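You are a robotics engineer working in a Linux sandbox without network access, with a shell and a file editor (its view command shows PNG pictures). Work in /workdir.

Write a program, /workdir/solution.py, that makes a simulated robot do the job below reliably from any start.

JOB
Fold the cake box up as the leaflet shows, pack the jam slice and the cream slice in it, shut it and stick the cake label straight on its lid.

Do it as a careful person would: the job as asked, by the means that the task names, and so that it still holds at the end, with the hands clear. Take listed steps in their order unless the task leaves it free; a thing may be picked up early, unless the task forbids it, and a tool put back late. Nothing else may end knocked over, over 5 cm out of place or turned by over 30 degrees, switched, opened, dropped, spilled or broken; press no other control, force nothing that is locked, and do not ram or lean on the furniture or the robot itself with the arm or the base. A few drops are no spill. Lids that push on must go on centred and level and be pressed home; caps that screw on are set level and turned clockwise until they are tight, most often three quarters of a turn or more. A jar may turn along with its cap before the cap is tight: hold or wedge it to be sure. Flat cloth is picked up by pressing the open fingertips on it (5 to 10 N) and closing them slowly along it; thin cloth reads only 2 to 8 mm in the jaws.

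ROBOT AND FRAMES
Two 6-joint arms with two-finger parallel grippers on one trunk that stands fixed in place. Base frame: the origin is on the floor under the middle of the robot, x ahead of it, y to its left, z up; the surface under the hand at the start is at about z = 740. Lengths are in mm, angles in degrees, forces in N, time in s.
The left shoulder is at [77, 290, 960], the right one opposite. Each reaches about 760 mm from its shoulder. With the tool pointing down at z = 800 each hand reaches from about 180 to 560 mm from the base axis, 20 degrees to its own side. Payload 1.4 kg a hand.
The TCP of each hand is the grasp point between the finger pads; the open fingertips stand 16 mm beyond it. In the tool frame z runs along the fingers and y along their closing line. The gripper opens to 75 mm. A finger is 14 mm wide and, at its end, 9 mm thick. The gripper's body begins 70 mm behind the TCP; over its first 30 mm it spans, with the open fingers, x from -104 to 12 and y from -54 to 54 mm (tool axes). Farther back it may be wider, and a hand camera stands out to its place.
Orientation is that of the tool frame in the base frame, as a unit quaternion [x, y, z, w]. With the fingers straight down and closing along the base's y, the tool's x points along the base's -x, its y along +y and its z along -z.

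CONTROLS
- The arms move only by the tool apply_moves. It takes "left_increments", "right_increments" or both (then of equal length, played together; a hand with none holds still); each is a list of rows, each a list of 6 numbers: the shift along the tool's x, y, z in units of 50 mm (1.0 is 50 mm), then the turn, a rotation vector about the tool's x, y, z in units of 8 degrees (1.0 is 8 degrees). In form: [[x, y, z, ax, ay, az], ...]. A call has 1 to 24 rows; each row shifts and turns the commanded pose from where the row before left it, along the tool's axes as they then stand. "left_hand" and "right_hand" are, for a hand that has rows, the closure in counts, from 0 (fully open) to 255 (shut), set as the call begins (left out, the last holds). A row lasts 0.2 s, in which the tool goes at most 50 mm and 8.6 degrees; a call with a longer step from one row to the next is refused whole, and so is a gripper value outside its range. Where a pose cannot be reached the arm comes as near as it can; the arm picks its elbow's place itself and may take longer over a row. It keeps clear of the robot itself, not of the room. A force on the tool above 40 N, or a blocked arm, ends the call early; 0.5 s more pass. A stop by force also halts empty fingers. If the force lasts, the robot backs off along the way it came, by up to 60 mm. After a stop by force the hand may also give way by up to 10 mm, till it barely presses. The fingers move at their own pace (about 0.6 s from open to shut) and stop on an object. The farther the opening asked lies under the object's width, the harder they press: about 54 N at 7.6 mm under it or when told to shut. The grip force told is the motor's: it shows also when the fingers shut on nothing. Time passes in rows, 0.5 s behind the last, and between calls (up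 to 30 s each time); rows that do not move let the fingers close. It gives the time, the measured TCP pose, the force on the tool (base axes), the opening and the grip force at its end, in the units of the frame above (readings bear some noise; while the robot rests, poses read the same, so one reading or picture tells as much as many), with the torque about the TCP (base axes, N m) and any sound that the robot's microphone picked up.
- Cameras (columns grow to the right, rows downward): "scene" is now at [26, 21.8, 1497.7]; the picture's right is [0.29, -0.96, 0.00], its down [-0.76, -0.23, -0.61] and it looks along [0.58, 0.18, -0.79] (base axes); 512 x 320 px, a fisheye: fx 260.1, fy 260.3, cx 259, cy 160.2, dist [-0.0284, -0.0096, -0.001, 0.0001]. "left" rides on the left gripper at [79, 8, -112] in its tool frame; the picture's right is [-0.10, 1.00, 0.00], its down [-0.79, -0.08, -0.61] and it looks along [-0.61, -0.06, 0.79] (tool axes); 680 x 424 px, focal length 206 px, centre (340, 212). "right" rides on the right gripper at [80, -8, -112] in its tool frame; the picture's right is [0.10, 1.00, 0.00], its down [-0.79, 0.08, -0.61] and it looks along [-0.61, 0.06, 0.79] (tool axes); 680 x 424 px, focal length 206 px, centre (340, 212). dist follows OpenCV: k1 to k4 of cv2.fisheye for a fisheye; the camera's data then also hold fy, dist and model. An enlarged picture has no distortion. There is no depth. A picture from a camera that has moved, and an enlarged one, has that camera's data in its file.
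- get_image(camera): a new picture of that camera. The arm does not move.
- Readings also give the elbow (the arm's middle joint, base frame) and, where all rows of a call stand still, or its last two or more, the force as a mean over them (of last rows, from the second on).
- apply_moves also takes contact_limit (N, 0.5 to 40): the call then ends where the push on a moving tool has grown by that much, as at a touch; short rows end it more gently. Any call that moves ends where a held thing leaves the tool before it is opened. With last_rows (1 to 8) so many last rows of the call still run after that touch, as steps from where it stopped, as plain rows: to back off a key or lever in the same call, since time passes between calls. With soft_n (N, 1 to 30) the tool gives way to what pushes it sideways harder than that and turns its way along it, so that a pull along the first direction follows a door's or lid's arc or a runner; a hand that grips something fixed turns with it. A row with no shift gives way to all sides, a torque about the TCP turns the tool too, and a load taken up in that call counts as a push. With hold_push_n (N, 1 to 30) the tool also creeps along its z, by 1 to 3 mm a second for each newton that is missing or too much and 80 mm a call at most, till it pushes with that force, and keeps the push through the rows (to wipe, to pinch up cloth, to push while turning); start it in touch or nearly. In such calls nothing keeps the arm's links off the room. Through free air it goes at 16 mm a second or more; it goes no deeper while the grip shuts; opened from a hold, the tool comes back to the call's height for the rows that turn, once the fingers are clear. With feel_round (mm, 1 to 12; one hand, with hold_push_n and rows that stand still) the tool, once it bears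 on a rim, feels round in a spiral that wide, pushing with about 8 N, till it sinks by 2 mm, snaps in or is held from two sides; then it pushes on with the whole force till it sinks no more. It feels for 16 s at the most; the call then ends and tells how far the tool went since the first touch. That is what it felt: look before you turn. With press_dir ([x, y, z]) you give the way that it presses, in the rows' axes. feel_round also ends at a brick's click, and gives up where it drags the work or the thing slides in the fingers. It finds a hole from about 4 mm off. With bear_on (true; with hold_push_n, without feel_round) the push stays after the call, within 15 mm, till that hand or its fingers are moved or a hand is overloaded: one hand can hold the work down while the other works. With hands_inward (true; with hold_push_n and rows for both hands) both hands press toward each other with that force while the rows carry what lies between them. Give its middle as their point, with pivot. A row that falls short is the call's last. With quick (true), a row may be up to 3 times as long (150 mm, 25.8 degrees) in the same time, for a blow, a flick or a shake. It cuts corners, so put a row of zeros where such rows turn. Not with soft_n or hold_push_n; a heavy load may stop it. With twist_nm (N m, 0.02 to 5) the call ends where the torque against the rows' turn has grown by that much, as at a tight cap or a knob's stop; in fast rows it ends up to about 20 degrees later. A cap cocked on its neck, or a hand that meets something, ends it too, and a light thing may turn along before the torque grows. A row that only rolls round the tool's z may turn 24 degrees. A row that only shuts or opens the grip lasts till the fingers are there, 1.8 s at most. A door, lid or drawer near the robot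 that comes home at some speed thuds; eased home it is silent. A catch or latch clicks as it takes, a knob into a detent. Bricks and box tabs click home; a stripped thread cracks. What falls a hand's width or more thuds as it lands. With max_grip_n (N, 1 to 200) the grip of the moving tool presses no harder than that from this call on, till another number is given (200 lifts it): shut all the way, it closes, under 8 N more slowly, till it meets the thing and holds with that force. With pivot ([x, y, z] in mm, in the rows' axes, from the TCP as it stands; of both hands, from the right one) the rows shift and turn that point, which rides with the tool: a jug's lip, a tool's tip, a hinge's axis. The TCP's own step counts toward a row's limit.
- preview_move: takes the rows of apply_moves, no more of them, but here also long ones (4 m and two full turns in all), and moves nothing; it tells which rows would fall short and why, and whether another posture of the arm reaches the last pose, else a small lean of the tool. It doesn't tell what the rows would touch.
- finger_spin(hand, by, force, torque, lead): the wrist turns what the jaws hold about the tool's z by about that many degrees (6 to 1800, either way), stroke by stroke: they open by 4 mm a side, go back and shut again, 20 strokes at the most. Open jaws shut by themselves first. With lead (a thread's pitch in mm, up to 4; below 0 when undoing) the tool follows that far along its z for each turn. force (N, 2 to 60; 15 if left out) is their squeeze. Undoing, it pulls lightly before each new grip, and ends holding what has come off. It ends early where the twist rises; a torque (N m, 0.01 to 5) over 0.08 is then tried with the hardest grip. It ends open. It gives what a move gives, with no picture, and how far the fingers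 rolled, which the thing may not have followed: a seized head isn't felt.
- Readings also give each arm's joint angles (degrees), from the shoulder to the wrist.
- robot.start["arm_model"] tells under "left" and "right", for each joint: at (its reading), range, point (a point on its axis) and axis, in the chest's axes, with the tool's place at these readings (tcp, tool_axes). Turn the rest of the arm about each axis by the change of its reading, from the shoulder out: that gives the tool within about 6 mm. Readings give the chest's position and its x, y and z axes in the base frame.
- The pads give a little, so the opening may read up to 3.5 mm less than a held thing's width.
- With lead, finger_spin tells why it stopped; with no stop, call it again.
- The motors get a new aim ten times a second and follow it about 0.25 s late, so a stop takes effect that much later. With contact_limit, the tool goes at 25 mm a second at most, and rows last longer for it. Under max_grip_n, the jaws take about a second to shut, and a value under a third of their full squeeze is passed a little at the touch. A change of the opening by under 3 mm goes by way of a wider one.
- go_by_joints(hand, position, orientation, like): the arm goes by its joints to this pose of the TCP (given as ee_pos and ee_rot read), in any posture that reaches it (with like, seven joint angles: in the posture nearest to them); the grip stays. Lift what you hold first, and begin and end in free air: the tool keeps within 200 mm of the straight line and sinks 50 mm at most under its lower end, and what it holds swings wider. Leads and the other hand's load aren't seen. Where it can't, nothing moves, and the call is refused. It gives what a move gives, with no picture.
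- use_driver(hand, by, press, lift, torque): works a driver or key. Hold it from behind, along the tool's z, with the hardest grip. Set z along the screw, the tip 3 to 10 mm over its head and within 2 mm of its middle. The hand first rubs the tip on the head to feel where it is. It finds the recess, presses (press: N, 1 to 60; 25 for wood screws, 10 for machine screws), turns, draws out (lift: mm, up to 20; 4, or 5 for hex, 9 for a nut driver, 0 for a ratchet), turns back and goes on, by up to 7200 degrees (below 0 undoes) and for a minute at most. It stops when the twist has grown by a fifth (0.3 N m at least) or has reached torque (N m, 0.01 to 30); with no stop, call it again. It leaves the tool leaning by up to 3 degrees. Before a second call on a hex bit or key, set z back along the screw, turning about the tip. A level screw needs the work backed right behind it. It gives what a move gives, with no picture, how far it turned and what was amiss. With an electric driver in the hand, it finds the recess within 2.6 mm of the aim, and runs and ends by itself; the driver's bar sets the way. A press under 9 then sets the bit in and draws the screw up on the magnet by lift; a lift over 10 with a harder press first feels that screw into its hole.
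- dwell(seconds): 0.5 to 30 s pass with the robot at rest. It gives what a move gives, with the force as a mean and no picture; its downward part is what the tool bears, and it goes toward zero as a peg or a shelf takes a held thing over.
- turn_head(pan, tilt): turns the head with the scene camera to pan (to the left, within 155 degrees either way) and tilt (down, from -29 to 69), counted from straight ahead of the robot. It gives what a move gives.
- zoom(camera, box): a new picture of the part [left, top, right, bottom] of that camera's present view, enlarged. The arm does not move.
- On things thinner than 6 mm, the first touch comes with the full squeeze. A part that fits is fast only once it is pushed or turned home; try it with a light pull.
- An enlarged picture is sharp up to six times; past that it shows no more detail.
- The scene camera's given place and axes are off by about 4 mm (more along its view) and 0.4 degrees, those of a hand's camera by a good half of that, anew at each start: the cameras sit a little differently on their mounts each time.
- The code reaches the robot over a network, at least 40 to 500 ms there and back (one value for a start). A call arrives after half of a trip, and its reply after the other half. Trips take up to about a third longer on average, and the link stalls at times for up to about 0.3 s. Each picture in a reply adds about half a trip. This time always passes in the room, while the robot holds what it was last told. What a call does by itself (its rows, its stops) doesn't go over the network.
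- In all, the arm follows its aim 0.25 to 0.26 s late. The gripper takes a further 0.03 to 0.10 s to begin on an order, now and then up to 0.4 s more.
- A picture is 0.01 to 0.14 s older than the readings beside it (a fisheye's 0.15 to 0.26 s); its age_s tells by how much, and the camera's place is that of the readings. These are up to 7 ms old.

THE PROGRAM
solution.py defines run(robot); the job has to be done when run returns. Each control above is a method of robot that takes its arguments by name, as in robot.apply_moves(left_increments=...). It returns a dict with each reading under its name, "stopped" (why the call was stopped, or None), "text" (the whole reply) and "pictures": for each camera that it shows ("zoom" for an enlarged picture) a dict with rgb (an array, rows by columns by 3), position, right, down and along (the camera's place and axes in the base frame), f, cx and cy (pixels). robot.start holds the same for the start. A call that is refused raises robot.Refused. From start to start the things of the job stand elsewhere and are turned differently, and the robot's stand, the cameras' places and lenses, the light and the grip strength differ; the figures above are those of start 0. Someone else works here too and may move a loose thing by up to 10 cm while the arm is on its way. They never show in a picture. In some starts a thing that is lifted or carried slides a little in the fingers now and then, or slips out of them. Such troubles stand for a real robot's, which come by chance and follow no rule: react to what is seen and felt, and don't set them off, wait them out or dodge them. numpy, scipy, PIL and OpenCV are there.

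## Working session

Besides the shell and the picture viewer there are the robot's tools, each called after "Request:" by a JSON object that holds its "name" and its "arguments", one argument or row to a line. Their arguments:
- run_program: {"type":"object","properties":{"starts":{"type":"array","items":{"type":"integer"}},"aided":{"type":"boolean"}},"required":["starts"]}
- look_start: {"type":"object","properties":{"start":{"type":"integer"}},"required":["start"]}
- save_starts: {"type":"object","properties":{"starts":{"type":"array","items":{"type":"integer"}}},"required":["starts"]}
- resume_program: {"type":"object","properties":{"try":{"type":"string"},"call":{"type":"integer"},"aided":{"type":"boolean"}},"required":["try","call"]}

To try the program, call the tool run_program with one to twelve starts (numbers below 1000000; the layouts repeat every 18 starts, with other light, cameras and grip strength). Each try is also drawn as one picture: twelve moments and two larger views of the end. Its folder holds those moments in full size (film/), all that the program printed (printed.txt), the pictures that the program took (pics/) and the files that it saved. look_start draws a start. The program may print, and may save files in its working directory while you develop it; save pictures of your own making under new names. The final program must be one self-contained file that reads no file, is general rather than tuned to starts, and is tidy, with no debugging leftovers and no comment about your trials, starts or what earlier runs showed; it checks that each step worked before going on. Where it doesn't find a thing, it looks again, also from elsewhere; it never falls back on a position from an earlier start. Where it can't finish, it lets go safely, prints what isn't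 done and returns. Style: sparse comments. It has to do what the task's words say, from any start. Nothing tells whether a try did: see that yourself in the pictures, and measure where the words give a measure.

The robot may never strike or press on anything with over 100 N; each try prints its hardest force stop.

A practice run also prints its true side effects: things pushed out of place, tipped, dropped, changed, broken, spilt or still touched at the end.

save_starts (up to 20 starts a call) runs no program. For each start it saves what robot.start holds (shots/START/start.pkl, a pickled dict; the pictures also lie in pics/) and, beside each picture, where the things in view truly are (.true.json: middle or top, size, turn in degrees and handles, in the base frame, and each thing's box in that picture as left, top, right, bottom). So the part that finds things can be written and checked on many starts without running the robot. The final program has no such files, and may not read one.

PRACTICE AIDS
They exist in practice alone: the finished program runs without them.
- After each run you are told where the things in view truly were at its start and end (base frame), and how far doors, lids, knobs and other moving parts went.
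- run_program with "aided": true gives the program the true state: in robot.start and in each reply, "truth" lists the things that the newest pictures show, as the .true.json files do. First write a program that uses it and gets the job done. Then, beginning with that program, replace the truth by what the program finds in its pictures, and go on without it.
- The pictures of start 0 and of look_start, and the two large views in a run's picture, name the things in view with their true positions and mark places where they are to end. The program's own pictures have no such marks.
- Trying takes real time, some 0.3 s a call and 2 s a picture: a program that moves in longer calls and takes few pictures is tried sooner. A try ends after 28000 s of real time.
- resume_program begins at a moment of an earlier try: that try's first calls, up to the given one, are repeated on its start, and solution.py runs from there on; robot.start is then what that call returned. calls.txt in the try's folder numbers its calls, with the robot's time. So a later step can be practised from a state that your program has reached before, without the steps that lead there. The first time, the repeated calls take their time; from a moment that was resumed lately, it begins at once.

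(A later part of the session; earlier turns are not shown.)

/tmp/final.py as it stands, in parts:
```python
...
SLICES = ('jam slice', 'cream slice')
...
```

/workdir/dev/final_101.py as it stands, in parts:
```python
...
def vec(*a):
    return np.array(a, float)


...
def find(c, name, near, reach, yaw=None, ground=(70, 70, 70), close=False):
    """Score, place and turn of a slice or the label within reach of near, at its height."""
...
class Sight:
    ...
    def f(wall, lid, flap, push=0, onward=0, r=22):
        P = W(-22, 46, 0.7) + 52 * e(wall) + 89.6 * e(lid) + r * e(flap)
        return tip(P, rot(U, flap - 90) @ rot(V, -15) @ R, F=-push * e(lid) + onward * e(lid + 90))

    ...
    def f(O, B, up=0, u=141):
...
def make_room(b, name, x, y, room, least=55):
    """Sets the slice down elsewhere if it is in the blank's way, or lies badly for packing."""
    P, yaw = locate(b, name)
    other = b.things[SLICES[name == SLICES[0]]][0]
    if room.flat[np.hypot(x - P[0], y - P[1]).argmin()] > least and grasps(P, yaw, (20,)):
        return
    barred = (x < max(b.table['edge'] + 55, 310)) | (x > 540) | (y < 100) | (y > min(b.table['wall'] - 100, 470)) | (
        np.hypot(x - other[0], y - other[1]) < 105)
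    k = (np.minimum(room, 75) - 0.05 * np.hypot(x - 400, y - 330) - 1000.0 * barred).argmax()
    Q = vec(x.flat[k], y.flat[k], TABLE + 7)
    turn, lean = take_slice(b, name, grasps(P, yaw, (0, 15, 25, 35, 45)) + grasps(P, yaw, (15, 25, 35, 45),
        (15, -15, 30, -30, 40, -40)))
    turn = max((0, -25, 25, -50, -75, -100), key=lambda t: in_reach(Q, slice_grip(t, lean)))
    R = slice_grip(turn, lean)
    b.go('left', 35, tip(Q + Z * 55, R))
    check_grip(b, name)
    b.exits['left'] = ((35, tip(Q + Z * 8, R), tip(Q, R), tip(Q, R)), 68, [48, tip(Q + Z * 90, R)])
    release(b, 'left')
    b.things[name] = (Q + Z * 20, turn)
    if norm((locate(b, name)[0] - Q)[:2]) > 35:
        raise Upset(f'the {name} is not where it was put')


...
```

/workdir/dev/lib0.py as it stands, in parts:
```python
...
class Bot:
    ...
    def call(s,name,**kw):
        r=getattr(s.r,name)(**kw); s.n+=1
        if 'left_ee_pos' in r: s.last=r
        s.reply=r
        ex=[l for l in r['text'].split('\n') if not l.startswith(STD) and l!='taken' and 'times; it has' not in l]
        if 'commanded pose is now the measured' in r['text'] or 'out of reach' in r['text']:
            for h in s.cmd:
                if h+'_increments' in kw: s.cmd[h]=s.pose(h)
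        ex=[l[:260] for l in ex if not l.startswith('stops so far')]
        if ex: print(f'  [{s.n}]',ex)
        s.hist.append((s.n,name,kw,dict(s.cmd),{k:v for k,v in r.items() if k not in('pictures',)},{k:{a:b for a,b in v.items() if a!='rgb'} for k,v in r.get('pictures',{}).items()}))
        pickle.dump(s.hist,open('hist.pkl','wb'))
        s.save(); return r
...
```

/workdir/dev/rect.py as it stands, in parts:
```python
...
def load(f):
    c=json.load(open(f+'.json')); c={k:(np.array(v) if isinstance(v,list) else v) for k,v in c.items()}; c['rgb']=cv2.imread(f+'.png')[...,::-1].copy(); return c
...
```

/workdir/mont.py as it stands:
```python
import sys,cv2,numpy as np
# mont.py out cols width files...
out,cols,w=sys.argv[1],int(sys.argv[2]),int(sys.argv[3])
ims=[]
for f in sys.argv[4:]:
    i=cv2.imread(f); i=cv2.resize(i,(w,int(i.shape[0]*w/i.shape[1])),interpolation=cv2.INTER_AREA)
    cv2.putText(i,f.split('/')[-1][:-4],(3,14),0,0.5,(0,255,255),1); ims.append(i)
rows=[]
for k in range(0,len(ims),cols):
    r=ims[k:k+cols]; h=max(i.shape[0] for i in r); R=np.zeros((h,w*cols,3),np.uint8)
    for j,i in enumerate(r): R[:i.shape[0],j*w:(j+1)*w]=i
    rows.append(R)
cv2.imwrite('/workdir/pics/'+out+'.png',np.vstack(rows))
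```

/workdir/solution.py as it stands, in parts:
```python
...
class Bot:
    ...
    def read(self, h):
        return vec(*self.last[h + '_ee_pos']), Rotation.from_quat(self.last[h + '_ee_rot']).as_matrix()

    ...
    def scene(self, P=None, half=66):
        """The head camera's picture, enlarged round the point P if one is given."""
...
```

```bash
cd /workdir; cp dev/final_101.py solution.py; for s in 225 232; do echo "#### $s"; sed -n '/== pack/,/== wing_in right/p' runs/104_start$s/log.txt | cut -c1-230; grep -n "force\|UPSET" runs/104_start$s/log.txt | cut -c1-230; done
```

```text
#### 225
== pack jam slice 33
368 LOOK q0.96 [-0.2  0.2] -0.0  rlw99+14 riw90-5 llw100-8
369 FOUND jam slice 0.82 [404.  338.7 767. ] -179 [-0.8 -0.9] -0.2
  in box [-339.9   18.9   27. ]
  take jam slice [404.  338.7 747. ] (np.float64(0.5783717829094144), 20)
  close jam slice 0.85 [-1.1  1.   0. ] -0.6
  gripped 41.6 8.8 [2.3 0.4 1. ]
  gap 41.6
377 LOOK q0.97 [-0.1  0.1] -0.0  tf45-4 rlw99+13 riw90-6 llw100-7
379 STRAY 0
  down 41.6
388 FOUND jam slice 0.84 [383.2 -34.7 768.5] -181 [-0.4 -0.4] -0.7
  in box [33.5 -0.5 28.5]
== pack cream slice -31
389 LOOK q0.97 [-0.2  0.2] -0.0  tf45-4 rlw99+13 riw90-5 llw100-7
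390 FOUND cream slice 0.81 [505.1 294.9 767. ] 1 [-0.6 -0.4] -0.1
  in box [-296.4  120.    27. ]
  take cream slice [505.1 294.9 747. ] (np.float64(0.6676577274421334), 20)
  close cream slice 0.92 [-0.6 -1.   0. ] 0.0
  gripped 41.8 6.0 [-0.1 -0.7  1.7]
  gap 41.8
398 LOOK q0.97 [-0.2  0.2] 0.0  tf45-4 rlw99+12 riw90-5 llw100-8
400 STRAY 0
  down 41.8
409 FOUND cream slice 0.78 [386.4  29.1 768.5] 0 [-0.4 -0.6] 0.2
  in box [-30.2   2.4  28.5]
== wing_in right
#### 232
== pack jam slice 33
356 LOOK q0.97 [-0.2 -1.4] -0.4  tf44-4 lwt88+5 liw91-5
357 FOUND jam slice 0.59 [381.7 462.9 767. ] -178 [ 1.2 -0.2] 0.9
359 FOUND jam slice 0.6 [381.7 462.9 767. ] -178 [ 1.2 -0.2] 0.9
363 FOUND jam slice 0.6 [381.7 462.9 767. ] -178 [ 1.3 -0.3] 0.8
  in box [-451.9   -5.8   27. ]
  take jam slice [381.7 462.9 747. ] (np.float64(1.9922062675956909), 20)
  close jam slice 0.89 [3.5 3.1 0. ] -2.2
  gripped 41.7 8.1 [ 1.  -0.2  0.8]
  gap 41.7
371 LOOK q0.97 [-0.5 -0.9] -0.4  tf44-4 lwt88+5 liw91-5
373 STRAY 0
  down 41.7
381 FOUND jam slice 0.85 [402.2 -19.8 768.5] -180 [-1.  1.] 0.1
  in box [31.5 -0.9 28.5]
== pack cream slice -31
382 LOOK q0.98 [-0.3 -0.6] -0.3  tf44-4 lwt88+5 liw91-5
383 FOUND cream slice 0.81 [541.3 382.8 767. ] 15 [ 0.5 -0.9] -0.9
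  in box [-366.4  151.3   27. ]
  take cream slice [541.3 382.8 747. ] (np.float64(15.260505586531053), 20)
  close cream slice 0.9 [3.9 1.9 0. ] 0.1
  gripped 41.5 10.1 [-1.3 -0.5  0.4]
  gap 41.5
391 LOOK q0.97 [-0.2 -0.6] -0.2  tf44-4 lwt88+5 liw91-5
393 STRAY 0
  down 41.5
402 FOUND cream slice 0.79 [402.5  42.9 768.5] 2 [-1.4  0.6] 0.5
  in box [-31.4   1.2  28.5]
== wing_in right
```

```bash
cd /workdir; R=runs/104_start232; grep -n "FOUND jam\|  to \|== make_room" $R/log.txt | head; ls $R/pics | grep png | awk -F_ '$1>385 && $1<420' | tr '\n' ' '; grep -n "def find" -B32 -A34 dev/f1.py | cut -c1-250; grep -n "def views_of" -A16 dev/f1.py | cut -c1-250
```

```text
10:32 FOUND jam slice 0.79 [376.9 353.9 767. ] -119 [ 0.1 -0.3] -0.6
14:== make_room jam slice
15:35 FOUND jam slice 0.79 [376.8 353.6 767. ] -119 [-0.1 -0.6] -0.6
20:  to [380. 465. 747.] 0 room 75.0
21:47 FOUND jam slice 0.6 [382.  462.3 767. ] -180 [ 1.6 -0.9] -1.3
22:== make_room cream slice
170:357 FOUND jam slice 0.59 [381.7 462.9 767. ] -178 [ 1.2 -0.2] 0.9
171:359 FOUND jam slice 0.6 [381.7 462.9 767. ] -178 [ 1.2 -0.2] 0.9
172:363 FOUND jam slice 0.6 [381.7 462.9 767. ] -178 [ 1.3 -0.3] 0.8
181:381 FOUND jam slice 0.85 [402.2 -19.8 768.5] -180 [-1.  1.] 0.1
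392_zoom.png 393_zoom.png 400_zoom.png 401_zoom.png 402_scene.png 403_zoom.png 405_left.png 407_zoom.png 410_left.png 415_zoom.png 417_zoom.png 68-def tones(rgb):
69-    """Brightness, redness and blueness, on a log scale."""
70-    L=np.log(rgb.astype(np.float32)+8)
71-    return np.stack([L[...,1],L[...,0]-L[...,1],L[...,2]-L[...,1]],-1)
72-def plan_view(c,centre,z,half,mm):
73-    """The picture's tones laid on the level z: columns along x, rows along y."""
74-    g=np.arange(-half,half+mm/2,mm); P=np.stack(np.broadcast_arrays(centre[0]+g,centre[1]+g[:,None],z),-1); blur=mm*c['f']/norm(V(*centre[:2],z)-c['position'])/2.5
75-    return tones(sample(cv2.GaussianBlur(c['rgb'],(0,0),max(blur,.3)),project(c,P)))*in_view(c,P)[...,None],P
76-def peak(s): return float(np.clip((s[0]-s[2])/min(2*(s[0]-2*s[1]+s[2]),-1e-9),-.5,.5))
77-def match(img,pattern,yaws,mm,floor):
78-    """Best score, offset from the image's middle, and turn of the pattern."""
79-    n=len(img); mid=(n-1)/2; found=[]
80-    '# a layer of fixed grain keeps bare places from scoring'
81-    grain=(np.indices((n,n)).sum(0)%2*2-1).astype(np.float32)*floor; pattern=np.dstack([pattern,np.zeros(pattern.shape[:2])]).astype(np.float32)
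82-    for yaw in yaws:
83-        upright=cv2.warpAffine(img,cv2.getRotationMatrix2D((mid,mid),float(yaw),1),(n,n),borderMode=cv2.BORDER_REPLICATE)
84-        S=cv2.matchTemplate(np.dstack([upright,grain]),pattern,cv2.TM_CCOEFF_NORMED); inner=S[1:-1,1:-1]; j,i=np.unravel_index(inner.argmax(),inner.shape); S=S[j:j+3,i:i+3]
85-        at=V(i+1+peak(S[1]),j+1+peak(S[:,1]))+(V(*pattern.shape[1::-1])-1)/2-mid
86-        found.append((float(S[1,1]),rot(Z,yaw)@V(*at*mm,0),float(yaw)))
87-    k=int(np.argmax([f[0] for f in found])); score,at,yaw=found[k]
88-    if 0<k<len(found)-1: yaw+=peak([f[0] for f in found[k-1:k+2]])*(yaws[1]-yaws[0])
89-    return score,at,yaw
90-def top_view(name,mm,ground,border):
91-    """The tones of a slice or the label from above."""
92-    fine=4; nx,ny=(int(size/mm) for size in((56,78) if name==LABEL else(68,40+2*border)))
93-    x,y=np.meshgrid(*[(np.arange(n*fine)+.5-n*fine/2)*mm/fine for n in(nx,ny)]); img=np.full((*x.shape,3),(228,220,205),np.uint8)
94-    if name=='jam slice': img[np.hypot(abs(abs(x)-10.5)-10.5,y)>7]=(165,22,35)
95-    elif name=='cream slice':
96-        for half,tall,colour in((14,33,(200,65,60)),(6.5,23,(222,165,150))): img[(np.hypot((abs(x)-16)/half,np.maximum(y+16,0)/tall)<1)&(y>-16)]=colour
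97-    else: img[(abs(x)<17)&(y<7)&(y>-25)]=(195,180,170); img[np.hypot(x/7,(y-20)/8)<1]=(185,45,40)
98-    img[(abs(x)>24)|(abs(y)>35) if name==LABEL else abs(y)>20.5]=ground
99-    return tones(cv2.GaussianBlur(cv2.resize(img,(nx,ny),interpolation=cv2.INTER_AREA),(0,0),.7))
100:def find(c,name,near,reach,yaw=None,ground=(70,70,70),close=False):
101-    """Score, place and turn of a slice or the label within reach of near, at its height."""
102-    def layers(T):
103-        '# close to, glare and the shadow of the hand spoil the brightness'
104-        return np.clip(T[...,1:2],-.2,.6) if close else T[...,:2].copy()
105-    yaws=np.arange(-180,0 if name=='jam slice' else 180,10.) if yaw is None else yaw+np.arange(-30,31,10.)
106-    for mm,half in((2.5,reach),(1.,8)):
107-        view=plan_view(c,near,near[2],half+50,mm)[0]; pattern=top_view(name,mm,ground,7 if close else 0)
108-        score,at,yaw=match(layers(view),layers(pattern),yaws,mm,.05 if close else .2); near=near+at; yaws=yaw+np.arange(-8,9,2.)
109-    return score,near,yaw
110-def silhouette(A,eye,mm):
111-    """The box with the hinge angles A as it covers the table, seen from eye (box frame)."""
112-    n=int(256/mm)*2+1; img=np.zeros((n,n),np.uint8)
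113-    for P in corners(A):
114-        P=eye+(P-eye)*(eye[2]/(eye[2]-P[:,2:])); cv2.fillPoly(img,[np.round((P[:,:2]/mm+n//2)*16).astype(np.int32)],255,cv2.LINE_AA,4)
115-    return img.astype(np.float32)/255
116:def find_box(c,near,reach,A,yaws):
117-    """Score, rough place and turn of the box, from its pink outline."""
118-    mm=5; level=np.percentile(plan_view(c,(480,0),TABLE,250,10)[0][...,1],20); red=plan_view(c,near,TABLE,reach+260,mm)[0][...,1]-level
119-    shape=silhouette(A,(c['position']-near)@rot(Z,np.mean(yaws)),mm); score,at,yaw=match(np.clip(np.minimum(red-.12,.9-red)/.15,0,1),shape,yaws,mm,.05)
120-    return score,near+at,yaw
121-def step_at(profile,width): return int(np.convolve(profile,np.r_[np.ones(width),-np.ones(width)],'valid').argmax())+width
122:def find_table(c,O,B):
123-    """The table's front edge, the leaflet's foot and the wall on the left."""
124-    mm=4; view,P=plan_view(c,(500,200),TABLE,520,mm); x,y=P[0,:,0],P[:,0,1]; flat=np.pad(silhouette({},V(0,0,1e3),mm),30); on_blank=((P-O)@B)[...,:2]/mm+len(flat)/2
125-    card,around=(sample(cv2.dilate(flat,np.ones((r,r))),on_blank)>.3 for r in(7,21)); d=view-np.median(view[around&~card&(P[...,0]>O[0]-60)],0)
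126-    bare=np.exp(-((d[...,1]/.07)**2+(d[...,2]/.07)**2+(np.minimum(d[...,0]+.5,0)/.3)**2))
127-    known=~card&(d[...,1]<.25)&(abs(y)<300)[:,None]; rows=(bare*known).sum(0)/(known.sum(0)+1); edge=x[step_at(rows[x<400],8)]
128-    far=(x>edge+300)&(x<edge+590); sheet=(cv2.blur(bare,(3,3))<.5)&(d[...,0]>.15)&(d[...,1]<.25)&~card
129-    wide=cv2.morphologyEx(sheet.astype(np.uint8),cv2.MORPH_OPEN,np.ones((23,3),np.uint8))[abs(y)<300][:,far].any(0)
130-    foot=x[far][wide.argmax()]-8 if wide.any() else edge+590
131-    columns=bare[:,(x>edge+350)&(x<edge+560)].mean(1)
132-    return dict(edge=float(edge),foot=float(foot),wall=float(y[y>330][step_at(-columns[y>330],8)]))
133-'# ---- calibration on the flat blank'
134-def pink_level(c,O,B):
135-    P=O+EDGE_AT[ON_RIM]@B.T*.7; uv=project(c,P[in_view(c,P)])
136-    return float(np.percentile(tones(sample(c['rgb'],uv[None]))[0,:,1],65)) if len(uv) else .35
137-def pink_edges(c,uv,n,reach,pink):
138-    """Where the card ends along the normals n through the pixels uv, and whether it does."""
139-    s=np.arange(-reach-4,reach+4.01,.5); rgb=sample(c['rgb'],uv[:,None]+n[:,None]*s[:,None]).astype(np.float32); red=tones(rgb)[...,1]-pink
140-    D=rgb[...,0]-np.exp(pink-.35)*rgb[...,1]; fall=(D[:,:-4]-D[:,4:])[:,6:-6]/(rgb.sum(-1)+30)[:,:-16]
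141-    fall*=(red[:,:-16]>-.14)&(red[:,:-16]<.3)&(red[:,16:]<-.18)
142-    k=np.clip(fall.argmax(1),1,fall.shape[1]-2); before,best,after=(fall[np.arange(len(k)),k+d] for d in(-1,0,1))
143-    E=uv+n*(s[8:-8][k]+np.clip(.25*(before-after)/np.minimum(before-2*best+after,-1e-6),-.5,.5))[:,None]
144-    return E,(best>.02)&(E>5).all(1)&(E<V(*c['rgb'].shape[1::-1])-5).all(1)
145-def finger_mask(c):
146-    dark=(c['rgb'].astype(int).sum(-1)<170).astype(np.float32); dark[:170]=dark[:,:165]=dark[:,515:]=0
147-    return cv2.dilate(dark,np.ones((7,7)))
148-def fit_camera(c,O,B,stiff,mask=None):
149-    """The camera's true place and axes from the blank's outline, and how many edge points agree."""
150-    p,R=camera_pose(c); P=O+(EDGE_AT[ON_RIM]+Z*1.5)@B.T; N=EDGE_OUT[ON_RIM]@B.T; pink=pink_level(c,O,B); x=np.zeros(6)
151-    def moved(x): return with_pose(c,p+x[:3],expm(x[3:]*.3)@R)
152-    def misfit(x): return ((project(moved(x),P)-E)*n).sum(1)[ok]
153-    for reach in(30,16,8,4,3):
154-        cam=moved(x); uv=project(cam,P); t=project(cam,P+np.cross(Z,N))-uv; n=np.c_[t[:,1],-t[:,0]]/np.hypot(*t.T)[:,None]
155-        n*=np.sign(((project(cam,P+N)-uv)*n).sum(1))[:,None]; E,ok=pink_edges(c,uv,n,reach,pink); ok&=(P-p)@c['along']>20
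156-        if mask is not None: ok&=sample(mask,E[None])[0]<.5
306:def views_of(b,name):
307-    """Pictures to look for a thing in, with where to look and how far round."""
308-    h,near,reach=('right',V(440,-390,TABLE+75),190) if name==LABEL else('left',V(440,230,TABLE+27),260); b.stow(h)
309-    if name in b.things: yield b.scene(b.things[name][0],50),b.things[name][0],90
310-    yield b.scene(),near,reach
311-    for y in(near[1],near[1]/2):
312-        b.go(h,(V(340,y,980),DOWN),hold=1); c=b.hand_view(h)[0]; b.stow(h); yield c,near,reach
313-def locate(b,name):
314-    for c,near,reach in views_of(b,name):
315-        score,P,yaw=found=find(c,name,near,reach)
316-        if reach>90: score,P,yaw=max(find(b.scene(P,50),name,P,20),found,key=lambda f:f[0]-.2*(f is found))
317-        dev_found(b,name,score,P,yaw)
318-        if score>.6: b.things[name]=(P,yaw); return P,yaw
319-    raise Upset(f'the {name} is not to be seen')
320-def close_look(b,h,name):
321-    """Where the hand's camera sees the thing under the fingers, unless it has been moved."""
322-    P,yaw=b.things[name]; score,Q,turn=find(b.hand_view(h)[0],name,P,25,yaw,close=name in SLICES); turn=(turn-yaw+90)%180-90
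```

```bash
cd /workdir; R=runs/104_start232; python3 mont.py m 3 480 $R/pics/401_zoom.png $R/pics/402_scene.png $R/pics/405_left.png
```

```text
(no output)
```

View /workdir/pics/m.png

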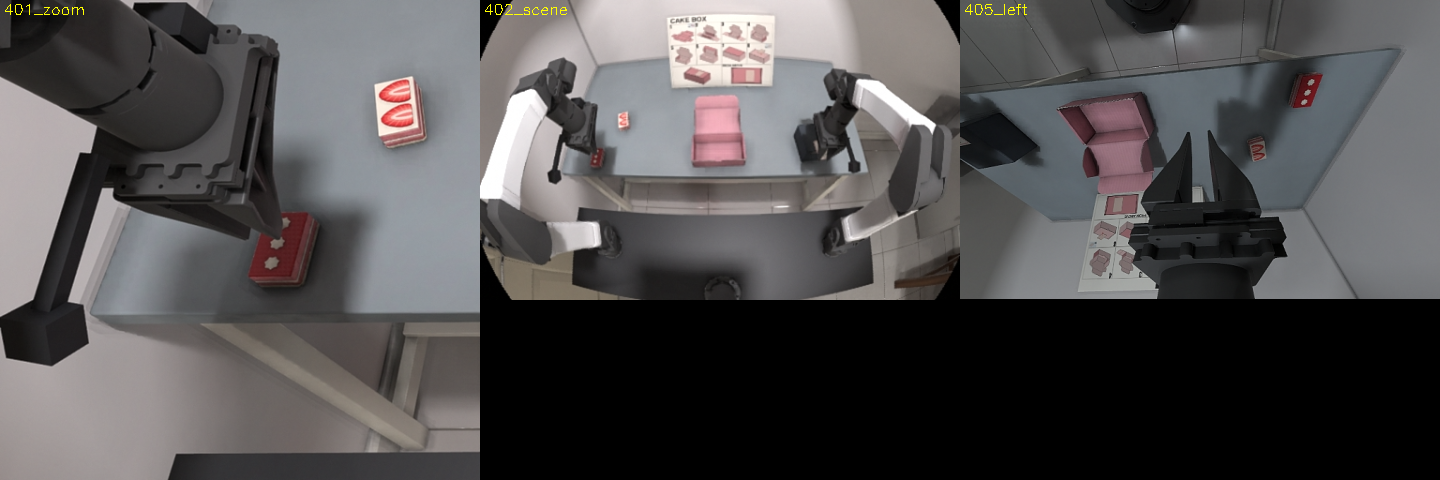

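```bash
cd /workdir; cat > /tmp/t.py <<'E'
import json,numpy as np,glob,importlib.util,pickle,os
from PIL import Image
sp=importlib.util.spec_from_file_location('s','/workdir/dev/final_101.py'); s=importlib.util.module_from_spec(sp); sp.loader.exec_module(s)
def cam(f):
    c=json.load(open(f.replace('.png','.json'))); c={k:(np.array(v,float) if isinstance(v,list) else v) for k,v in c.items()}; c['rgb']=np.array(Image.open(f).convert('RGB')); return c
R='runs/104_start232/'; H=pickle.load(open(R+'hist.pkl','rb'))
for f,n in(('402_scene.png',358),('405_left.png',361)):
    c=cam(R+'pics/'+f); pic=[h[5] for h in H if h[0]==n][0]
    if pic: c={**list(pic.values())[0],'rgb':c['rgb']}
    for name in s.SLICES:
        print(f,name,s.find(c,name,s.vec(440,230,767),260))
    print('  elsewhere',[round(s.find(c,name,s.vec(440,-60,767),200)[0],2) for name in s.SLICES])
E
python3 /tmp/t.py
```

```text
402_scene.png jam slice (0.5487426519393921, array([376.88790067, 463.11672089, 767.        ]), np.float64(-179.58123073465978))
402_scene.png cream slice (0.5525533556938171, array([537.19193192, 385.05349731, 767.        ]), np.float64(15.712539693484683))
  elsewhere [0.25, 0.31]
405_left.png jam slice (0.7075751423835754, array([373.74338057, 446.8067114 , 767.        ]), np.float64(-177.72057098649896))
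405_left.png cream slice (0.7734026908874512, array([535.04887697, 374.13359662, 767.        ]), np.float64(17.207920742448565))
  elsewhere [0.38, 0.37]
```

```bash
cd /workdir; cat >> /tmp/t.py <<'E'
print('cross-matches')
for R in('runs/104_start232/','runs/104_start225/'):
    for f in sorted(glob.glob(R+'pics/*_left.png')):
        c=cam(f)
        if 'along' not in c or c['position'][2]<950: continue
        got={n:s.find(c,n,s.vec(440,230,767),260) for n in s.SLICES}
        print(f[5:],[(n[:3],round(g[0],2),g[1][:2].round().tolist(),'as other',round(s.find(c,s.SLICES[n==s.SLICES[0]],g[1],20)[0],2)) for n,g in got.items()])
E
python3 /tmp/t.py | sed -n '/cross/,$p'
```

```text
cross-matches
104_start232/pics/000_left.png [('jam', 0.79, [373.0, 341.0], 'as other', 0.36), ('cre', 0.36, [380.0, 343.0], 'as other', 0.79)]
104_start232/pics/021_left.png [('jam', 0.52, [366.0, 337.0], 'as other', 0.35), ('cre', 0.68, [523.0, 367.0], 'as other', 0.32)]
104_start232/pics/024_left.png [('jam', 0.32, [225.0, 181.0], 'as other', 0.21), ('cre', 0.29, [299.0, 208.0], 'as other', 0.29)]
104_start232/pics/026_left.png [('jam', 0.34, [372.0, 344.0], 'as other', 0.27), ('cre', 0.28, [443.0, 207.0], 'as other', 0.2)]
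104_start232/pics/405_left.png [('jam', 0.71, [374.0, 447.0], 'as other', 0.38), ('cre', 0.77, [535.0, 374.0], 'as other', 0.18)]
104_start225/pics/000_left.png [('jam', 0.79, [327.0, 184.0], 'as other', 0.37), ('cre', 0.37, [333.0, 182.0], 'as other', 0.79)]
104_start225/pics/021_left.png [('jam', 0.9, [324.0, 180.0], 'as other', 0.39), ('cre', 0.68, [493.0, 187.0], 'as other', 0.26)]
104_start225/pics/024_left.png [('jam', 0.31, [673.0, 67.0], 'as other', 0.33), ('cre', 0.33, [268.0, 82.0], 'as other', 0.31)]
104_start225/pics/026_left.png [('jam', 0.32, [644.0, 7.0], 'as other', 0.27), ('cre', 0.8, [489.0, 184.0], 'as other', 0.21)]
```

```bash
cd /workdir; python3 - <<'E'
def sub(f,a,b):
    s=open(f).read(); assert s.count(a)==1,(f,a,s.count(a)); open(f,'w').write(s.replace(a,b))
sub('dev/f1.py',"""        score,P,yaw=found=find(c,name,near,reach)
        if reach>90: score,P,yaw=max(find(b.scene(P,50),name,P,20),found,key=lambda f:f[0]-.2*(f is found))
""","""        score,P,yaw=find(c,name,near,reach)
        if reach>90:
            '# the enlarged view is more exact, unless a hand hides part of the thing from the head'
            closer=find(b.scene(P,50),name,P,20)
            if closer[0]>max(score-.2,.6): score,P,yaw=closer
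""")
E
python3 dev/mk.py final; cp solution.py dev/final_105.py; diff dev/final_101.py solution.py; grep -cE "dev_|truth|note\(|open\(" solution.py
```

```text
1955 lines
980c980
<         score, P, yaw = found = find(c, name, near, reach)
---
>         score, P, yaw = find(c, name, near, reach)
982c982,985
<             score, P, yaw = max(find(b.scene(P, 50), name, P, 20), found, key=lambda f: f[0] - 0.2 * (f is found))
---
>             # the enlarged view is more exact, unless a hand hides part of the thing from the head
>             closer = find(b.scene(P, 50), name, P, 20)
>             if closer[0] > max(score - 0.2, 0.6):
>                 score, P, yaw = closer
1906c1909
<         attempt(b, make_room, name, *room)
---
>         attempt(b, make_room, name, *room, tries=6)
1927c1930
<         attempt(b, pack, name, u)
---
>         attempt(b, pack, name, u, tries=6)
0
```

Request:
{"name": "run_program", "arguments": {
  "starts": [236,237,238,239,240,241,242,243,244,245,246,247]
}}

```text
start 236: the program ran to its end; ended at 963 s after 574 calls; force stops 0; side effects: none; picture: runs/105_start236/film.png
truly, at the start (base frame, mm): cake box middle [313.0, -47.0, 741.0], turned -83.0 degrees; jam slice middle [420.0, 278.0, 753.0], turned -59.0 degrees; cake box inside top [317.0, -47.0, 742.0], turned -83.0 degrees; cream slice middle [436.0, 150.0, 753.0], turned 60.0 degrees; cake label middle [436.0, -386.0, 815.0], turned -119.0 degrees; cake box left inner wall middle [293.0, 120.0, 741.0], turned to -0.0 degrees (shut 90.0, open 0.0); cake box left wall top middle [297.0, 92.0, 741.0], turned to -0.0 degrees (shut 90.0, open 0.0); cake box left outer wall middle [300.0, 64.0, 741.0], turned to -0.0 degrees (shut 90.0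, open 0.0); cake box left back ear middle [371.0, 64.0, 741.0], turned to 0.0 degrees (shut 90.0, open 0.0); cake box left front ear middle [231.0, 47.0, 741.0], turned to -0.0 degrees (shut 90.0, open 0.0); cake box left lid wing middle [445.0, 66.0, 741.0], turned to 0.0 degrees (shut 90.0, open 0.0); cake box front wall middle [242.0, -56.0, 741.0], turned to 0.0 degrees (shut 90.0, open 0.0); cake box right front ear middle [256.0, -158.0, 741.0], turned to -0.0 degrees (shut 90.0, open 0.0); cake box back wall middle [385.0, -39.0, 741.0], turned to -0.0 degrees (shut 90.0, open 0.0); cake box right outer wall middle [327.0, -158.0, 741.0], turned to -0.0 degrees (shut 90.0, open 0.0); cake box right wall top middle [330.0, -186.0, 741.0], turned to -0.0 degrees (shut 90.0, open 0.0)
truly, at the end (base frame, mm): cake box middle [361.0, -20.0, 741.0], turned -89.0 degrees; cream slice middle [358.0, 8.0, 755.0], turned -176.0 degrees; cake label middle [360.0, -43.0, 792.0], turned -89.0 degrees; cake box right wall top middle [363.0, -104.0, 793.0], turned to 95.6 degrees (shut 90.0, open 0.0); cake box right front ear middle [335.0, -104.0, 766.0], turned to 89.3 degrees (shut 90.0, open 0.0); cake box right outer wall middle [363.0, -106.0, 767.0], turned to 89.5 degrees (shut 90.0, open 0.0); cake box right inner wall middle [363.0, -101.0, 767.0], turned to 83.6 degrees (shut 90.0, open 0.0); cake box right lid wing middle [366.0, -94.0, 772.0], turned to 100.6 degrees (shut 90.0, open 0.0); cake box left wall top middle [359.0, 64.0, 793.0], turned to 89.7 degrees (shut 90.0, open 0.0); label feeder middle [478.0, -409.0, 777.0], turned -119.0 degrees; cake box left front ear middle [332.0, 63.0, 766.0], turned to 89.3 degrees (shut 90.0, open 0.0); cake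 box left outer wall middle [359.0, 66.0, 767.0], turned to 89.4 degrees (shut 90.0, open 0.0); cake box left inner wall middle [359.0, 61.0, 768.0], turned to 89.5 degrees (shut 90.0, open 0.0); cake box left lid wing middle [363.0, 56.0, 772.0], turned to 95.4 degrees (shut 90.0, open 0.0); cake box lid middle [365.0, -20.0, 791.0], turned to 95.2 degrees (shut 90.0, open 0.0); cake box front wall middle [314.0, -21.0, 767.0], turned to 87.0 degrees (shut 90.0, open 0.0)
truly, parts that move: cake box left inner wall turns from 90 (shut) to 0 (open) degrees: -0 at the start, -0 to 105.3 on the way, 89.5 at the end; cake box left wall top turns from 90 (shut) to 0 (open) degrees: -0 at the start, -0 to 146.1 on the way, 89.7 at the end; cake box left outer wall turns from 90 (shut) to 0 (open) degrees: -0 at the start, -0.1 to 90.5 on the way, 89.4 at the end; cake box left back ear turns from 90 (shut) to 0 (open) degrees: 0 at the start, -39 to 172 on the way, 89.3 at the end; cake box left front ear turns from 90 (shut) to 0 (open) degrees: -0 at the start, -58.1 to 172 on the way, 89.3 at the end; cake box left lid wing turns from 90 (shut) to 0 (open) degrees: 0 at the start, 0 to 172 on the way, 95.4 at the end; cake box front wall turns from 90 (shut) to 0 (open) degrees: 0 at the start, 0 to 159 on the way, 87 at the end; cake box right front ear turns from 90 (shut) to 0 (open) degrees: -0 at the start, -58.1 to 172 on the way, 89.3 at the end

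start 237: the program ran to its end; ended at 780 s after 569 calls; force stops 0; side effects: none; picture: runs/105_start237/film.png
truly, at the start (base frame, mm): cake box middle [407.0, -41.0, 741.0], turned -89.0 degrees; jam slice middle [354.0, 199.0, 753.0], turned -63.0 degrees; cake box inside top [411.0, -41.0, 742.0], turned -89.0 degrees; cream slice middle [621.0, 228.0, 753.0], turned -139.0 degrees; cake label middle [468.0, -371.0, 815.0], turned -108.0 degrees; cake box right front ear middle [339.0, -145.0, 741.0], turned to -0.0 degrees (shut 90.0, open 0.0); cake box front wall middle [335.0, -42.0, 741.0], turned to 0.0 degrees (shut 90.0, open 0.0); cake box right outer wall middle [409.0, -153.0, 741.0], turned to -0.0 degrees (shut 90.0, open 0.0); cake box right wall top middle [409.0, -181.0, 741.0], turned to -0.0 degrees (shut 90.0, open 0.0); cake box right inner wall middle [410.0, -209.0, 741.0], turned to -0.0 degrees (shut 90.0, open 0.0); cake box left front ear middle [335.0, 61.0, 741.0], turned to -0.0 degrees (shut 90.0, open 0.0); cake box left inner wall middle [404.0, 127.0, 741.0], turned to -0.0 degrees (shut 90.0, open 0.0); cake box left wall top middle [405.0, 99.0, 741.0], turned to -0.0 degrees (shut 90.0, open 0.0); cake box right back ear middle [479.0, -143.0, 741.0], turned to 0.0 degrees (shut 90.0, open 0.0); cake box left outer wall middle [405.0, 71.0, 741.0], turned to -0.0 degrees (shut 90.0, open 0.0); cake box back wall middle [479.0, -40.0, 741.0], turned to -0.0 degrees (shut 90.0, open 0.0)
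truly, at the end (base frame, mm): cake box middle [353.0, -26.0, 741.0], turned -91.0 degrees; cream slice middle [349.0, 6.0, 755.0], turned 179.0 degrees; cake label middle [352.0, -47.0, 792.0], turned -91.0 degrees; cake box right wall top middle [352.0, -109.0, 793.0], turned to 90.3 degrees (shut 90.0, open 0.0); cake box right front ear middle [324.0, -109.0, 766.0], turned to 89.3 degrees (shut 90.0, open 0.0); cake box right outer wall middle [352.0, -112.0, 767.0], turned to 89.4 degrees (shut 90.0, open 0.0); cake box right inner wall middle [352.0, -107.0, 768.0], turned to 88.9 degrees (shut 90.0, open 0.0); cake box right lid wing middle [356.0, -100.0, 772.0], turned to 99.7 degrees (shut 90.0, open 0.0); cake box left wall top middle [355.0, 58.0, 793.0], turned to 91.6 degrees (shut 90.0, open 0.0); cake box left front ear middle [327.0, 58.0, 766.0], turned to 89.3 degrees (shut 90.0, open 0.0); label feeder middle [513.0, -386.0, 777.0], turned -108.0 degrees; cake box left outer wall middle [355.0, 60.0, 767.0], turned to 89.4 degrees (shut 90.0, open 0.0); cake box left inner wall middle [355.0, 55.0, 768.0], turned to 87.6 degrees (shut 90.0, open 0.0); cake box left lid wing middle [359.0, 50.0, 772.0], turned to 96.6 degrees (shut 90.0, open 0.0); cake box lid middle [357.0, -26.0, 791.0], turned to 95.8 degrees (shut 90.0, open 0.0); cake box front wall middle [306.0, -25.0, 767.0], turned to 87.2 degrees (shut 90.0, open 0.0)
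truly, parts that move: cake box right front ear turns from 90 (shut) to 0 (open) degrees: -0 at the start, -57.8 to 172 on the way, 89.3 at the end; cake box front wall turns from 90 (shut) to 0 (open) degrees: 0 at the start, 0 to 159.2 on the way, 87.2 at the end; cake box right outer wall turns from 90 (shut) to 0 (open) degrees: -0 at the start, -0.1 to 90.4 on the way, 89.4 at the end; cake box right wall top turns from 90 (shut) to 0 (open) degrees: -0 at the start, -0 to 145.9 on the way, 90.3 at the end; cake box right inner wall turns from 90 (shut) to 0 (open) degrees: -0 at the start, -0 to 106.9 on the way, 88.9 at the end; cake box left front ear turns from 90 (shut) to 0 (open) degrees: -0 at the start, -57.8 to 172 on the way, 89.3 at the end; cake box left inner wall turns from 90 (shut) to 0 (open) degrees: -0 at the start, -1.7 to 106.7 on the way, 87.6 at the end; cake box left wall top turns from 90 (shut) to 0 (open) degrees: -0 at the start, -0 to 149 on the way, 91.6 at the end

start 238: the program ran to its end; ended at 1011 s after 558 calls; force stops 0; side effects: none; picture: runs/105_start238/film.png
truly, at the start (base frame, mm): cake box middle [460.0, 22.0, 741.0], turned -63.0 degrees; jam slice middle [529.0, 290.0, 753.0], turned -35.0 degrees; cake box inside top [464.0, 23.0, 742.0], turned -63.0 degrees; cream slice middle [421.0, 293.0, 753.0], turned 67.0 degrees; cake label middle [502.0, -325.0, 815.0], turned -66.0 degrees; cake box left inner wall middle [385.0, 172.0, 741.0], turned to -0.0 degrees (shut 90.0, open 0.0); cake box left wall top middle [397.0, 147.0, 741.0], turned to -0.0 degrees (shut 90.0, open 0.0); cake box left outer wall middle [410.0, 122.0, 741.0], turned to -0.0 degrees (shut 90.0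, open 0.0); cake box left front ear middle [351.0, 82.0, 741.0], turned to -0.0 degrees (shut 90.0, open 0.0); cake box right front ear middle [443.0, -102.0, 741.0], turned to -0.0 degrees (shut 90.0, open 0.0); cake box left back ear middle [477.0, 145.0, 741.0], turned to 0.0 degrees (shut 90.0, open 0.0); cake box front wall middle [396.0, -10.0, 741.0], turned to 0.0 degrees (shut 90.0, open 0.0); cake box left lid wing middle [545.0, 172.0, 741.0], turned to 0.0 degrees (shut 90.0, open 0.0); cake box right outer wall middle [510.0, -78.0, 741.0], turned to -0.0 degrees (shut 90.0, open 0.0); cake box right wall top middle [523.0, -104.0, 741.0], turned to -0.0 degrees (shut 90.0, open 0.0); cake box right inner wall middle [535.0, -129.0, 741.0], turned to -0.0 degrees (shut 90.0, open 0.0)
truly, at the end (base frame, mm): cake box middle [389.0, 67.0, 741.0], turned -90.0 degrees; jam slice middle [383.0, 35.0, 755.0], turned 0.0 degrees; cake box inside top [393.0, 67.0, 742.0], turned -90.0 degrees; cream slice middle [390.0, 95.0, 755.0], turned 179.0 degrees; cake label middle [384.0, 45.0, 792.0], turned -90.0 degrees; cake box left wall top middle [389.0, 151.0, 793.0], turned to 94.3 degrees (shut 90.0, open 0.0); cake box left front ear middle [361.0, 151.0, 766.0], turned to 89.3 degrees (shut 90.0, open 0.0); cake box left outer wall middle [389.0, 153.0, 767.0], turned to 89.5 degrees (shut 90.0, open 0.0); cake box left inner wall middle [389.0, 148.0, 767.0], turned to 84.9 degrees (shut 90.0, open 0.0); cake box left lid wing middle [392.0, 141.0, 772.0], turned to 100.4 degrees (shut 90.0, open 0.0); cake box lid middle [392.0, 67.0, 791.0], turned to 94.7 degrees (shut 90.0, open 0.0); cake box front wall middle [341.0, 68.0, 767.0], turned to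 86.5 degrees (shut 90.0, open 0.0); cake box tuck flap middle [346.0, 67.0, 766.0], turned to 84.4 degrees (shut 90.0, open 0.0); label feeder middle [545.0, -306.0, 777.0], turned -66.0 degrees; cake box back wall middle [435.0, 67.0, 767.0], turned to 87.9 degrees (shut 90.0, open 0.0); cake box right wall top middle [388.0, -17.0, 793.0], turned to 91.3 degrees (shut 90.0, open 0.0)
truly, parts that move: cake box left inner wall turns from 90 (shut) to 0 (open) degrees: -0 at the start, -0.3 to 108 on the way, 84.9 at the end; cake box left wall top turns from 90 (shut) to 0 (open) degrees: -0 at the start, -0 to 149.2 on the way, 94.3 at the end; cake box left outer wall turns from 90 (shut) to 0 (open) degrees: -0 at the start, -0.5 to 90.3 on the way, 89.5 at the end; cake box left front ear turns from 90 (shut) to 0 (open) degrees: -0 at the start, -40.6 to 172 on the way, 89.3 at the end; cake box right front ear turns from 90 (shut) to 0 (open) degrees: -0 at the start, -40.6 to 172 on the way, 89.3 at the end; cake box left back ear turns from 90 (shut) to 0 (open) degrees: 0 at the start, -34.9 to 172 on the way, 89.3 at the end; cake box front wall turns from 90 (shut) to 0 (open) degrees: 0 at the start, 0 to 153.8 on the way, 86.5 at the end; cake box left lid wing turns from 90 (shut) to 0 (open) degrees: 0 at the start, 0 to 172 on the way, 100.4 at the end

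start 239: the program ran to its end; ended at 786 s after 567 calls; force stops 0; side effects: none; picture: runs/105_start239/film.png
truly, at the start (base frame, mm): cake box middle [320.0, -40.0, 741.0], turned -117.0 degrees; jam slice middle [238.0, 159.0, 753.0], turned -88.0 degrees; cake box inside top [323.0, -42.0, 742.0], turned -117.0 degrees; cream slice middle [375.0, 386.0, 753.0], turned 69.0 degrees; cake label middle [353.0, -340.0, 815.0], turned -98.0 degrees; cake box left inner wall middle [397.0, 109.0, 741.0], turned to -0.0 degrees (shut 90.0, open 0.0); cake box right back ear middle [335.0, -164.0, 741.0], turned to 0.0 degrees (shut 90.0, open 0.0); cake box right outer wall middle [269.0, -139.0, 741.0], turned to -0.0 degrees (shut 90.0, open 0.0); cake box left front ear middle [305.0, 84.0, 741.0], turned to -0.0 degrees (shut 90.0, open 0.0); cake box left wall top middle [384.0, 85.0, 741.0], turned to -0.0 degrees (shut 90.0, open 0.0); cake box right wall top middle [256.0, -165.0, 741.0], turned to -0.0 degrees (shut 90.0, open 0.0); cake box right inner wall middle [243.0, -189.0, 741.0], turned to -0.0 degrees (shut 90.0, open 0.0); cake box back wall middle [384.0, -73.0, 741.0], turned to -0.0 degrees (shut 90.0, open 0.0); cake box left outer wall middle [371.0, 60.0, 741.0], turned to -0.0 degrees (shut 90.0, open 0.0); cake box right lid wing middle [403.0, -192.0, 741.0], turned to 0.0 degrees (shut 90.0, open 0.0); cake box right front ear middle [210.0, -99.0, 741.0], turned to -0.0 degrees (shut 90.0, open 0.0)
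truly, at the end (base frame, mm): cake box middle [365.0, -13.0, 741.0], turned -87.0 degrees; cream slice middle [365.0, 18.0, 755.0], turned 2.0 degrees; cake label middle [367.0, -38.0, 792.0], turned -87.0 degrees; label feeder middle [401.0, -347.0, 777.0], turned -98.0 degrees; cake box right wall top middle [369.0, -97.0, 793.0], turned to 91.5 degrees (shut 90.0, open 0.0); cake box right front ear middle [341.0, -98.0, 766.0], turned to 89.3 degrees (shut 90.0, open 0.0); cake box right outer wall middle [369.0, -99.0, 767.0], turned to 89.4 degrees (shut 90.0, open 0.0); cake box right inner wall middle [369.0, -94.0, 768.0], turned to 87.7 degrees (shut 90.0, open 0.0); cake box left wall top middle [362.0, 71.0, 793.0], turned to 93.0 degrees (shut 90.0, open 0.0); cake box right lid wing middle [373.0, -87.0, 772.0], turned to 98.4 degrees (shut 90.0, open 0.0); cake box left front ear middle [334.0, 69.0, 766.0], turned to 89.3 degrees (shut 90.0, open 0.0); cake box left outer wall middle [362.0, 73.0, 767.0], turned to 89.4 degrees (shut 90.0, open 0.0); cake box left inner wall middle [362.0, 68.0, 767.0], turned to 86.2 degrees (shut 90.0, open 0.0); cake box left lid wing middle [367.0, 63.0, 772.0], turned to 94.2 degrees (shut 90.0, open 0.0); cake box lid middle [370.0, -13.0, 791.0], turned to 96.4 degrees (shut 90.0, open 0.0); cake box front wall middle [318.0, -15.0, 767.0], turned to 86.1 degrees (shut 90.0, open 0.0)
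truly, parts that move: cake box left inner wall turns from 90 (shut) to 0 (open) degrees: -0 at the start, -0 to 106.6 on the way, 86.2 at the end; cake box right back ear turns from 90 (shut) to 0 (open) degrees: 0 at the start, -25.2 to 172 on the way, 89.3 at the end; cake box right outer wall turns from 90 (shut) to 0 (open) degrees: -0 at the start, -0.9 to 90.2 on the way, 89.4 at the end; cake box left front ear turns from 90 (shut) to 0 (open) degrees: -0 at the start, -42.8 to 172 on the way, 89.3 at the end; cake box left wall top turns from 90 (shut) to 0 (open) degrees: -0 at the start, -0 to 143.4 on the way, 93 at the end; cake box right wall top turns from 90 (shut) to 0 (open) degrees: -0 at the start, -0 to 149.6 on the way, 91.5 at the end; cake box right inner wall turns from 90 (shut) to 0 (open) degrees: -0 at the start, -2 to 103.5 on the way, 87.7 at the end; cake box back wall turns from 90 (shut) to 0 (open) degrees: -0 at the start, -0.1 to 155.1 on the way, 86.2 at the end

start 240: the program ran to its end; ended at 763 s after 555 calls; force stops 0; side effects: none; picture: runs/105_start240/film.png
truly, at the start (base frame, mm): cake box middle [459.0, -125.0, 741.0], turned -57.0 degrees; jam slice middle [643.0, 74.0, 755.0], turned -158.0 degrees; cake box inside top [462.0, -123.0, 742.0], turned -57.0 degrees; cream slice middle [425.0, 264.0, 753.0], turned 128.0 degrees; cake label middle [480.0, -500.0, 815.0], turned -75.0 degrees; cake box left inner wall middle [368.0, 16.0, 741.0], turned to 0.0 degrees (shut 90.0, open 0.0); cake box left wall top middle [383.0, -7.0, 741.0], turned to 0.0 degrees (shut 90.0, open 0.0); cake box front wall middle [399.0, -164.0, 741.0], turned to -0.0 degrees (shut 90.0, open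 0.0); cake box left front ear middle [344.0, -76.0, 741.0], turned to -0.0 degrees (shut 90.0, open 0.0); cake box left outer wall middle [398.0, -31.0, 741.0], turned to 0.0 degrees (shut 90.0, open 0.0); cake box right front ear middle [456.0, -250.0, 741.0], turned to -0.0 degrees (shut 90.0, open 0.0); cake box left back ear middle [462.0, 0.0, 741.0], turned to 0.0 degrees (shut 90.0, open 0.0); cake box right outer wall middle [520.0, -219.0, 741.0], turned to -0.0 degrees (shut 90.0, open 0.0); cake box right wall top middle [535.0, -243.0, 741.0], turned to -0.0 degrees (shut 90.0, open 0.0); cake box right inner wall middle [550.0, -266.0, 741.0], turned to -0.0 degrees (shut 90.0, open 0.0); cake box back wall middle [520.0, -86.0, 741.0], turned to -0.0 degrees (shut 90.0, open 0.0)
truly, at the end (base frame, mm): cake box middle [378.0, -19.0, 741.0], turned -91.0 degrees; jam slice middle [375.0, -52.0, 755.0], turned 178.0 degrees; cream slice middle [374.0, 12.0, 755.0], turned -179.0 degrees; cake label middle [377.0, -42.0, 792.0], turned -91.0 degrees; cake box right wall top middle [377.0, -103.0, 793.0], turned to 95.8 degrees (shut 90.0, open 0.0); cake box right outer wall middle [377.0, -105.0, 767.0], turned to 89.5 degrees (shut 90.0, open 0.0); cake box right inner wall middle [377.0, -100.0, 767.0], turned to 83.4 degrees (shut 90.0, open 0.0); cake box right lid wing middle [378.0, -94.0, 772.0], turned to 98.0 degrees (shut 90.0, open 0.0); cake box left wall top middle [379.0, 65.0, 793.0], turned to 90.6 degrees (shut 90.0, open 0.0); cake box left outer wall middle [379.0, 67.0, 767.0], turned to 89.5 degrees (shut 90.0, open 0.0); cake box left inner wall middle [379.0, 62.0, 768.0], turned to 88.6 degrees (shut 90.0, open 0.0); cake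 box left lid wing middle [380.0, 57.0, 772.0], turned to 94.2 degrees (shut 90.0, open 0.0); cake box lid middle [379.0, -19.0, 791.0], turned to 92.0 degrees (shut 90.0, open 0.0); cake box front wall middle [332.0, -18.0, 767.0], turned to 88.9 degrees (shut 90.0, open 0.0); cake box tuck flap middle [334.0, -19.0, 766.0], turned to 87.5 degrees (shut 90.0, open 0.0); cake box back wall middle [424.0, -20.0, 767.0], turned to 90.7 degrees (shut 90.0, open 0.0)
truly, parts that move: cake box left inner wall turns from 90 (shut) to 0 (open) degrees: 0 at the start, -2.3 to 101.8 on the way, 88.6 at the end; cake box left wall top turns from 90 (shut) to 0 (open) degrees: 0 at the start, 0 to 150.4 on the way, 90.6 at the end; cake box front wall turns from 90 (shut) to 0 (open) degrees: -0 at the start, -0 to 154.7 on the way, 88.9 at the end; cake box left front ear turns from 90 (shut) to 0 (open) degrees: -0 at the start, -43.3 to 172 on the way, 89.4 at the end; cake box left outer wall turns from 90 (shut) to 0 (open) degrees: 0 at the start, -0.4 to 90 on the way, 89.5 at the end; cake box right front ear turns from 90 (shut) to 0 (open) degrees: -0 at the start, -43.3 to 172 on the way, 89.4 at the end; cake box left back ear turns from 90 (shut) to 0 (open) degrees: 0 at the start, -31 to 172 on the way, 89.4 at the end; cake box right outer wall turns from 90 (shut) to 0 (open) degrees: -0 at the start, -0.1 to 90.1 on the way, 89.5 at the end

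start 241: the program ran to its end; ended at 822 s after 551 calls; force stops 0; side effects: none; picture: runs/105_start241/film.png
truly, at the start (base frame, mm): cake box middle [379.0, -127.0, 741.0], turned 55.0 degrees; jam slice middle [387.0, 147.0, 753.0], turned -86.0 degrees; cake box inside top [376.0, -125.0, 742.0], turned 55.0 degrees; cream slice middle [286.0, 151.0, 753.0], turned -1.0 degrees; cake label middle [322.0, -426.0, 815.0], turned -68.0 degrees; cake box left outer wall middle [315.0, -219.0, 741.0], turned to -0.0 degrees (shut 90.0, open 0.0); cake box right lid wing middle [317.0, 35.0, 741.0], turned to 0.0 degrees (shut 90.0, open 0.0); cake box left wall top middle [299.0, -242.0, 741.0], turned to -0.0 degrees (shut 90.0, open 0.0); cake box left front ear middle [378.0, -252.0, 741.0], turned to -0.0 degrees (shut 90.0, open 0.0); cake box left inner wall middle [283.0, -264.0, 741.0], turned to 0.0 degrees (shut 90.0, open 0.0); cake box lid middle [262.0, -45.0, 741.0], turned to -0.0 degrees (shut 90.0, open 0.0); cake box tuck flap middle [207.0, -6.0, 741.0], turned to -0.0 degrees (shut 90.0, open 0.0); cake box left back ear middle [263.0, -171.0, 741.0], turned to 0.0 degrees (shut 90.0, open 0.0); cake box right back ear middle [381.0, -2.0, 741.0], turned to 0.0 degrees (shut 90.0, open 0.0); cake box front wall middle [438.0, -168.0, 741.0], turned to 0.0 degrees (shut 90.0, open 0.0); cake box back wall middle [320.0, -86.0, 741.0], turned to -0.0 degrees (shut 90.0, open 0.0)
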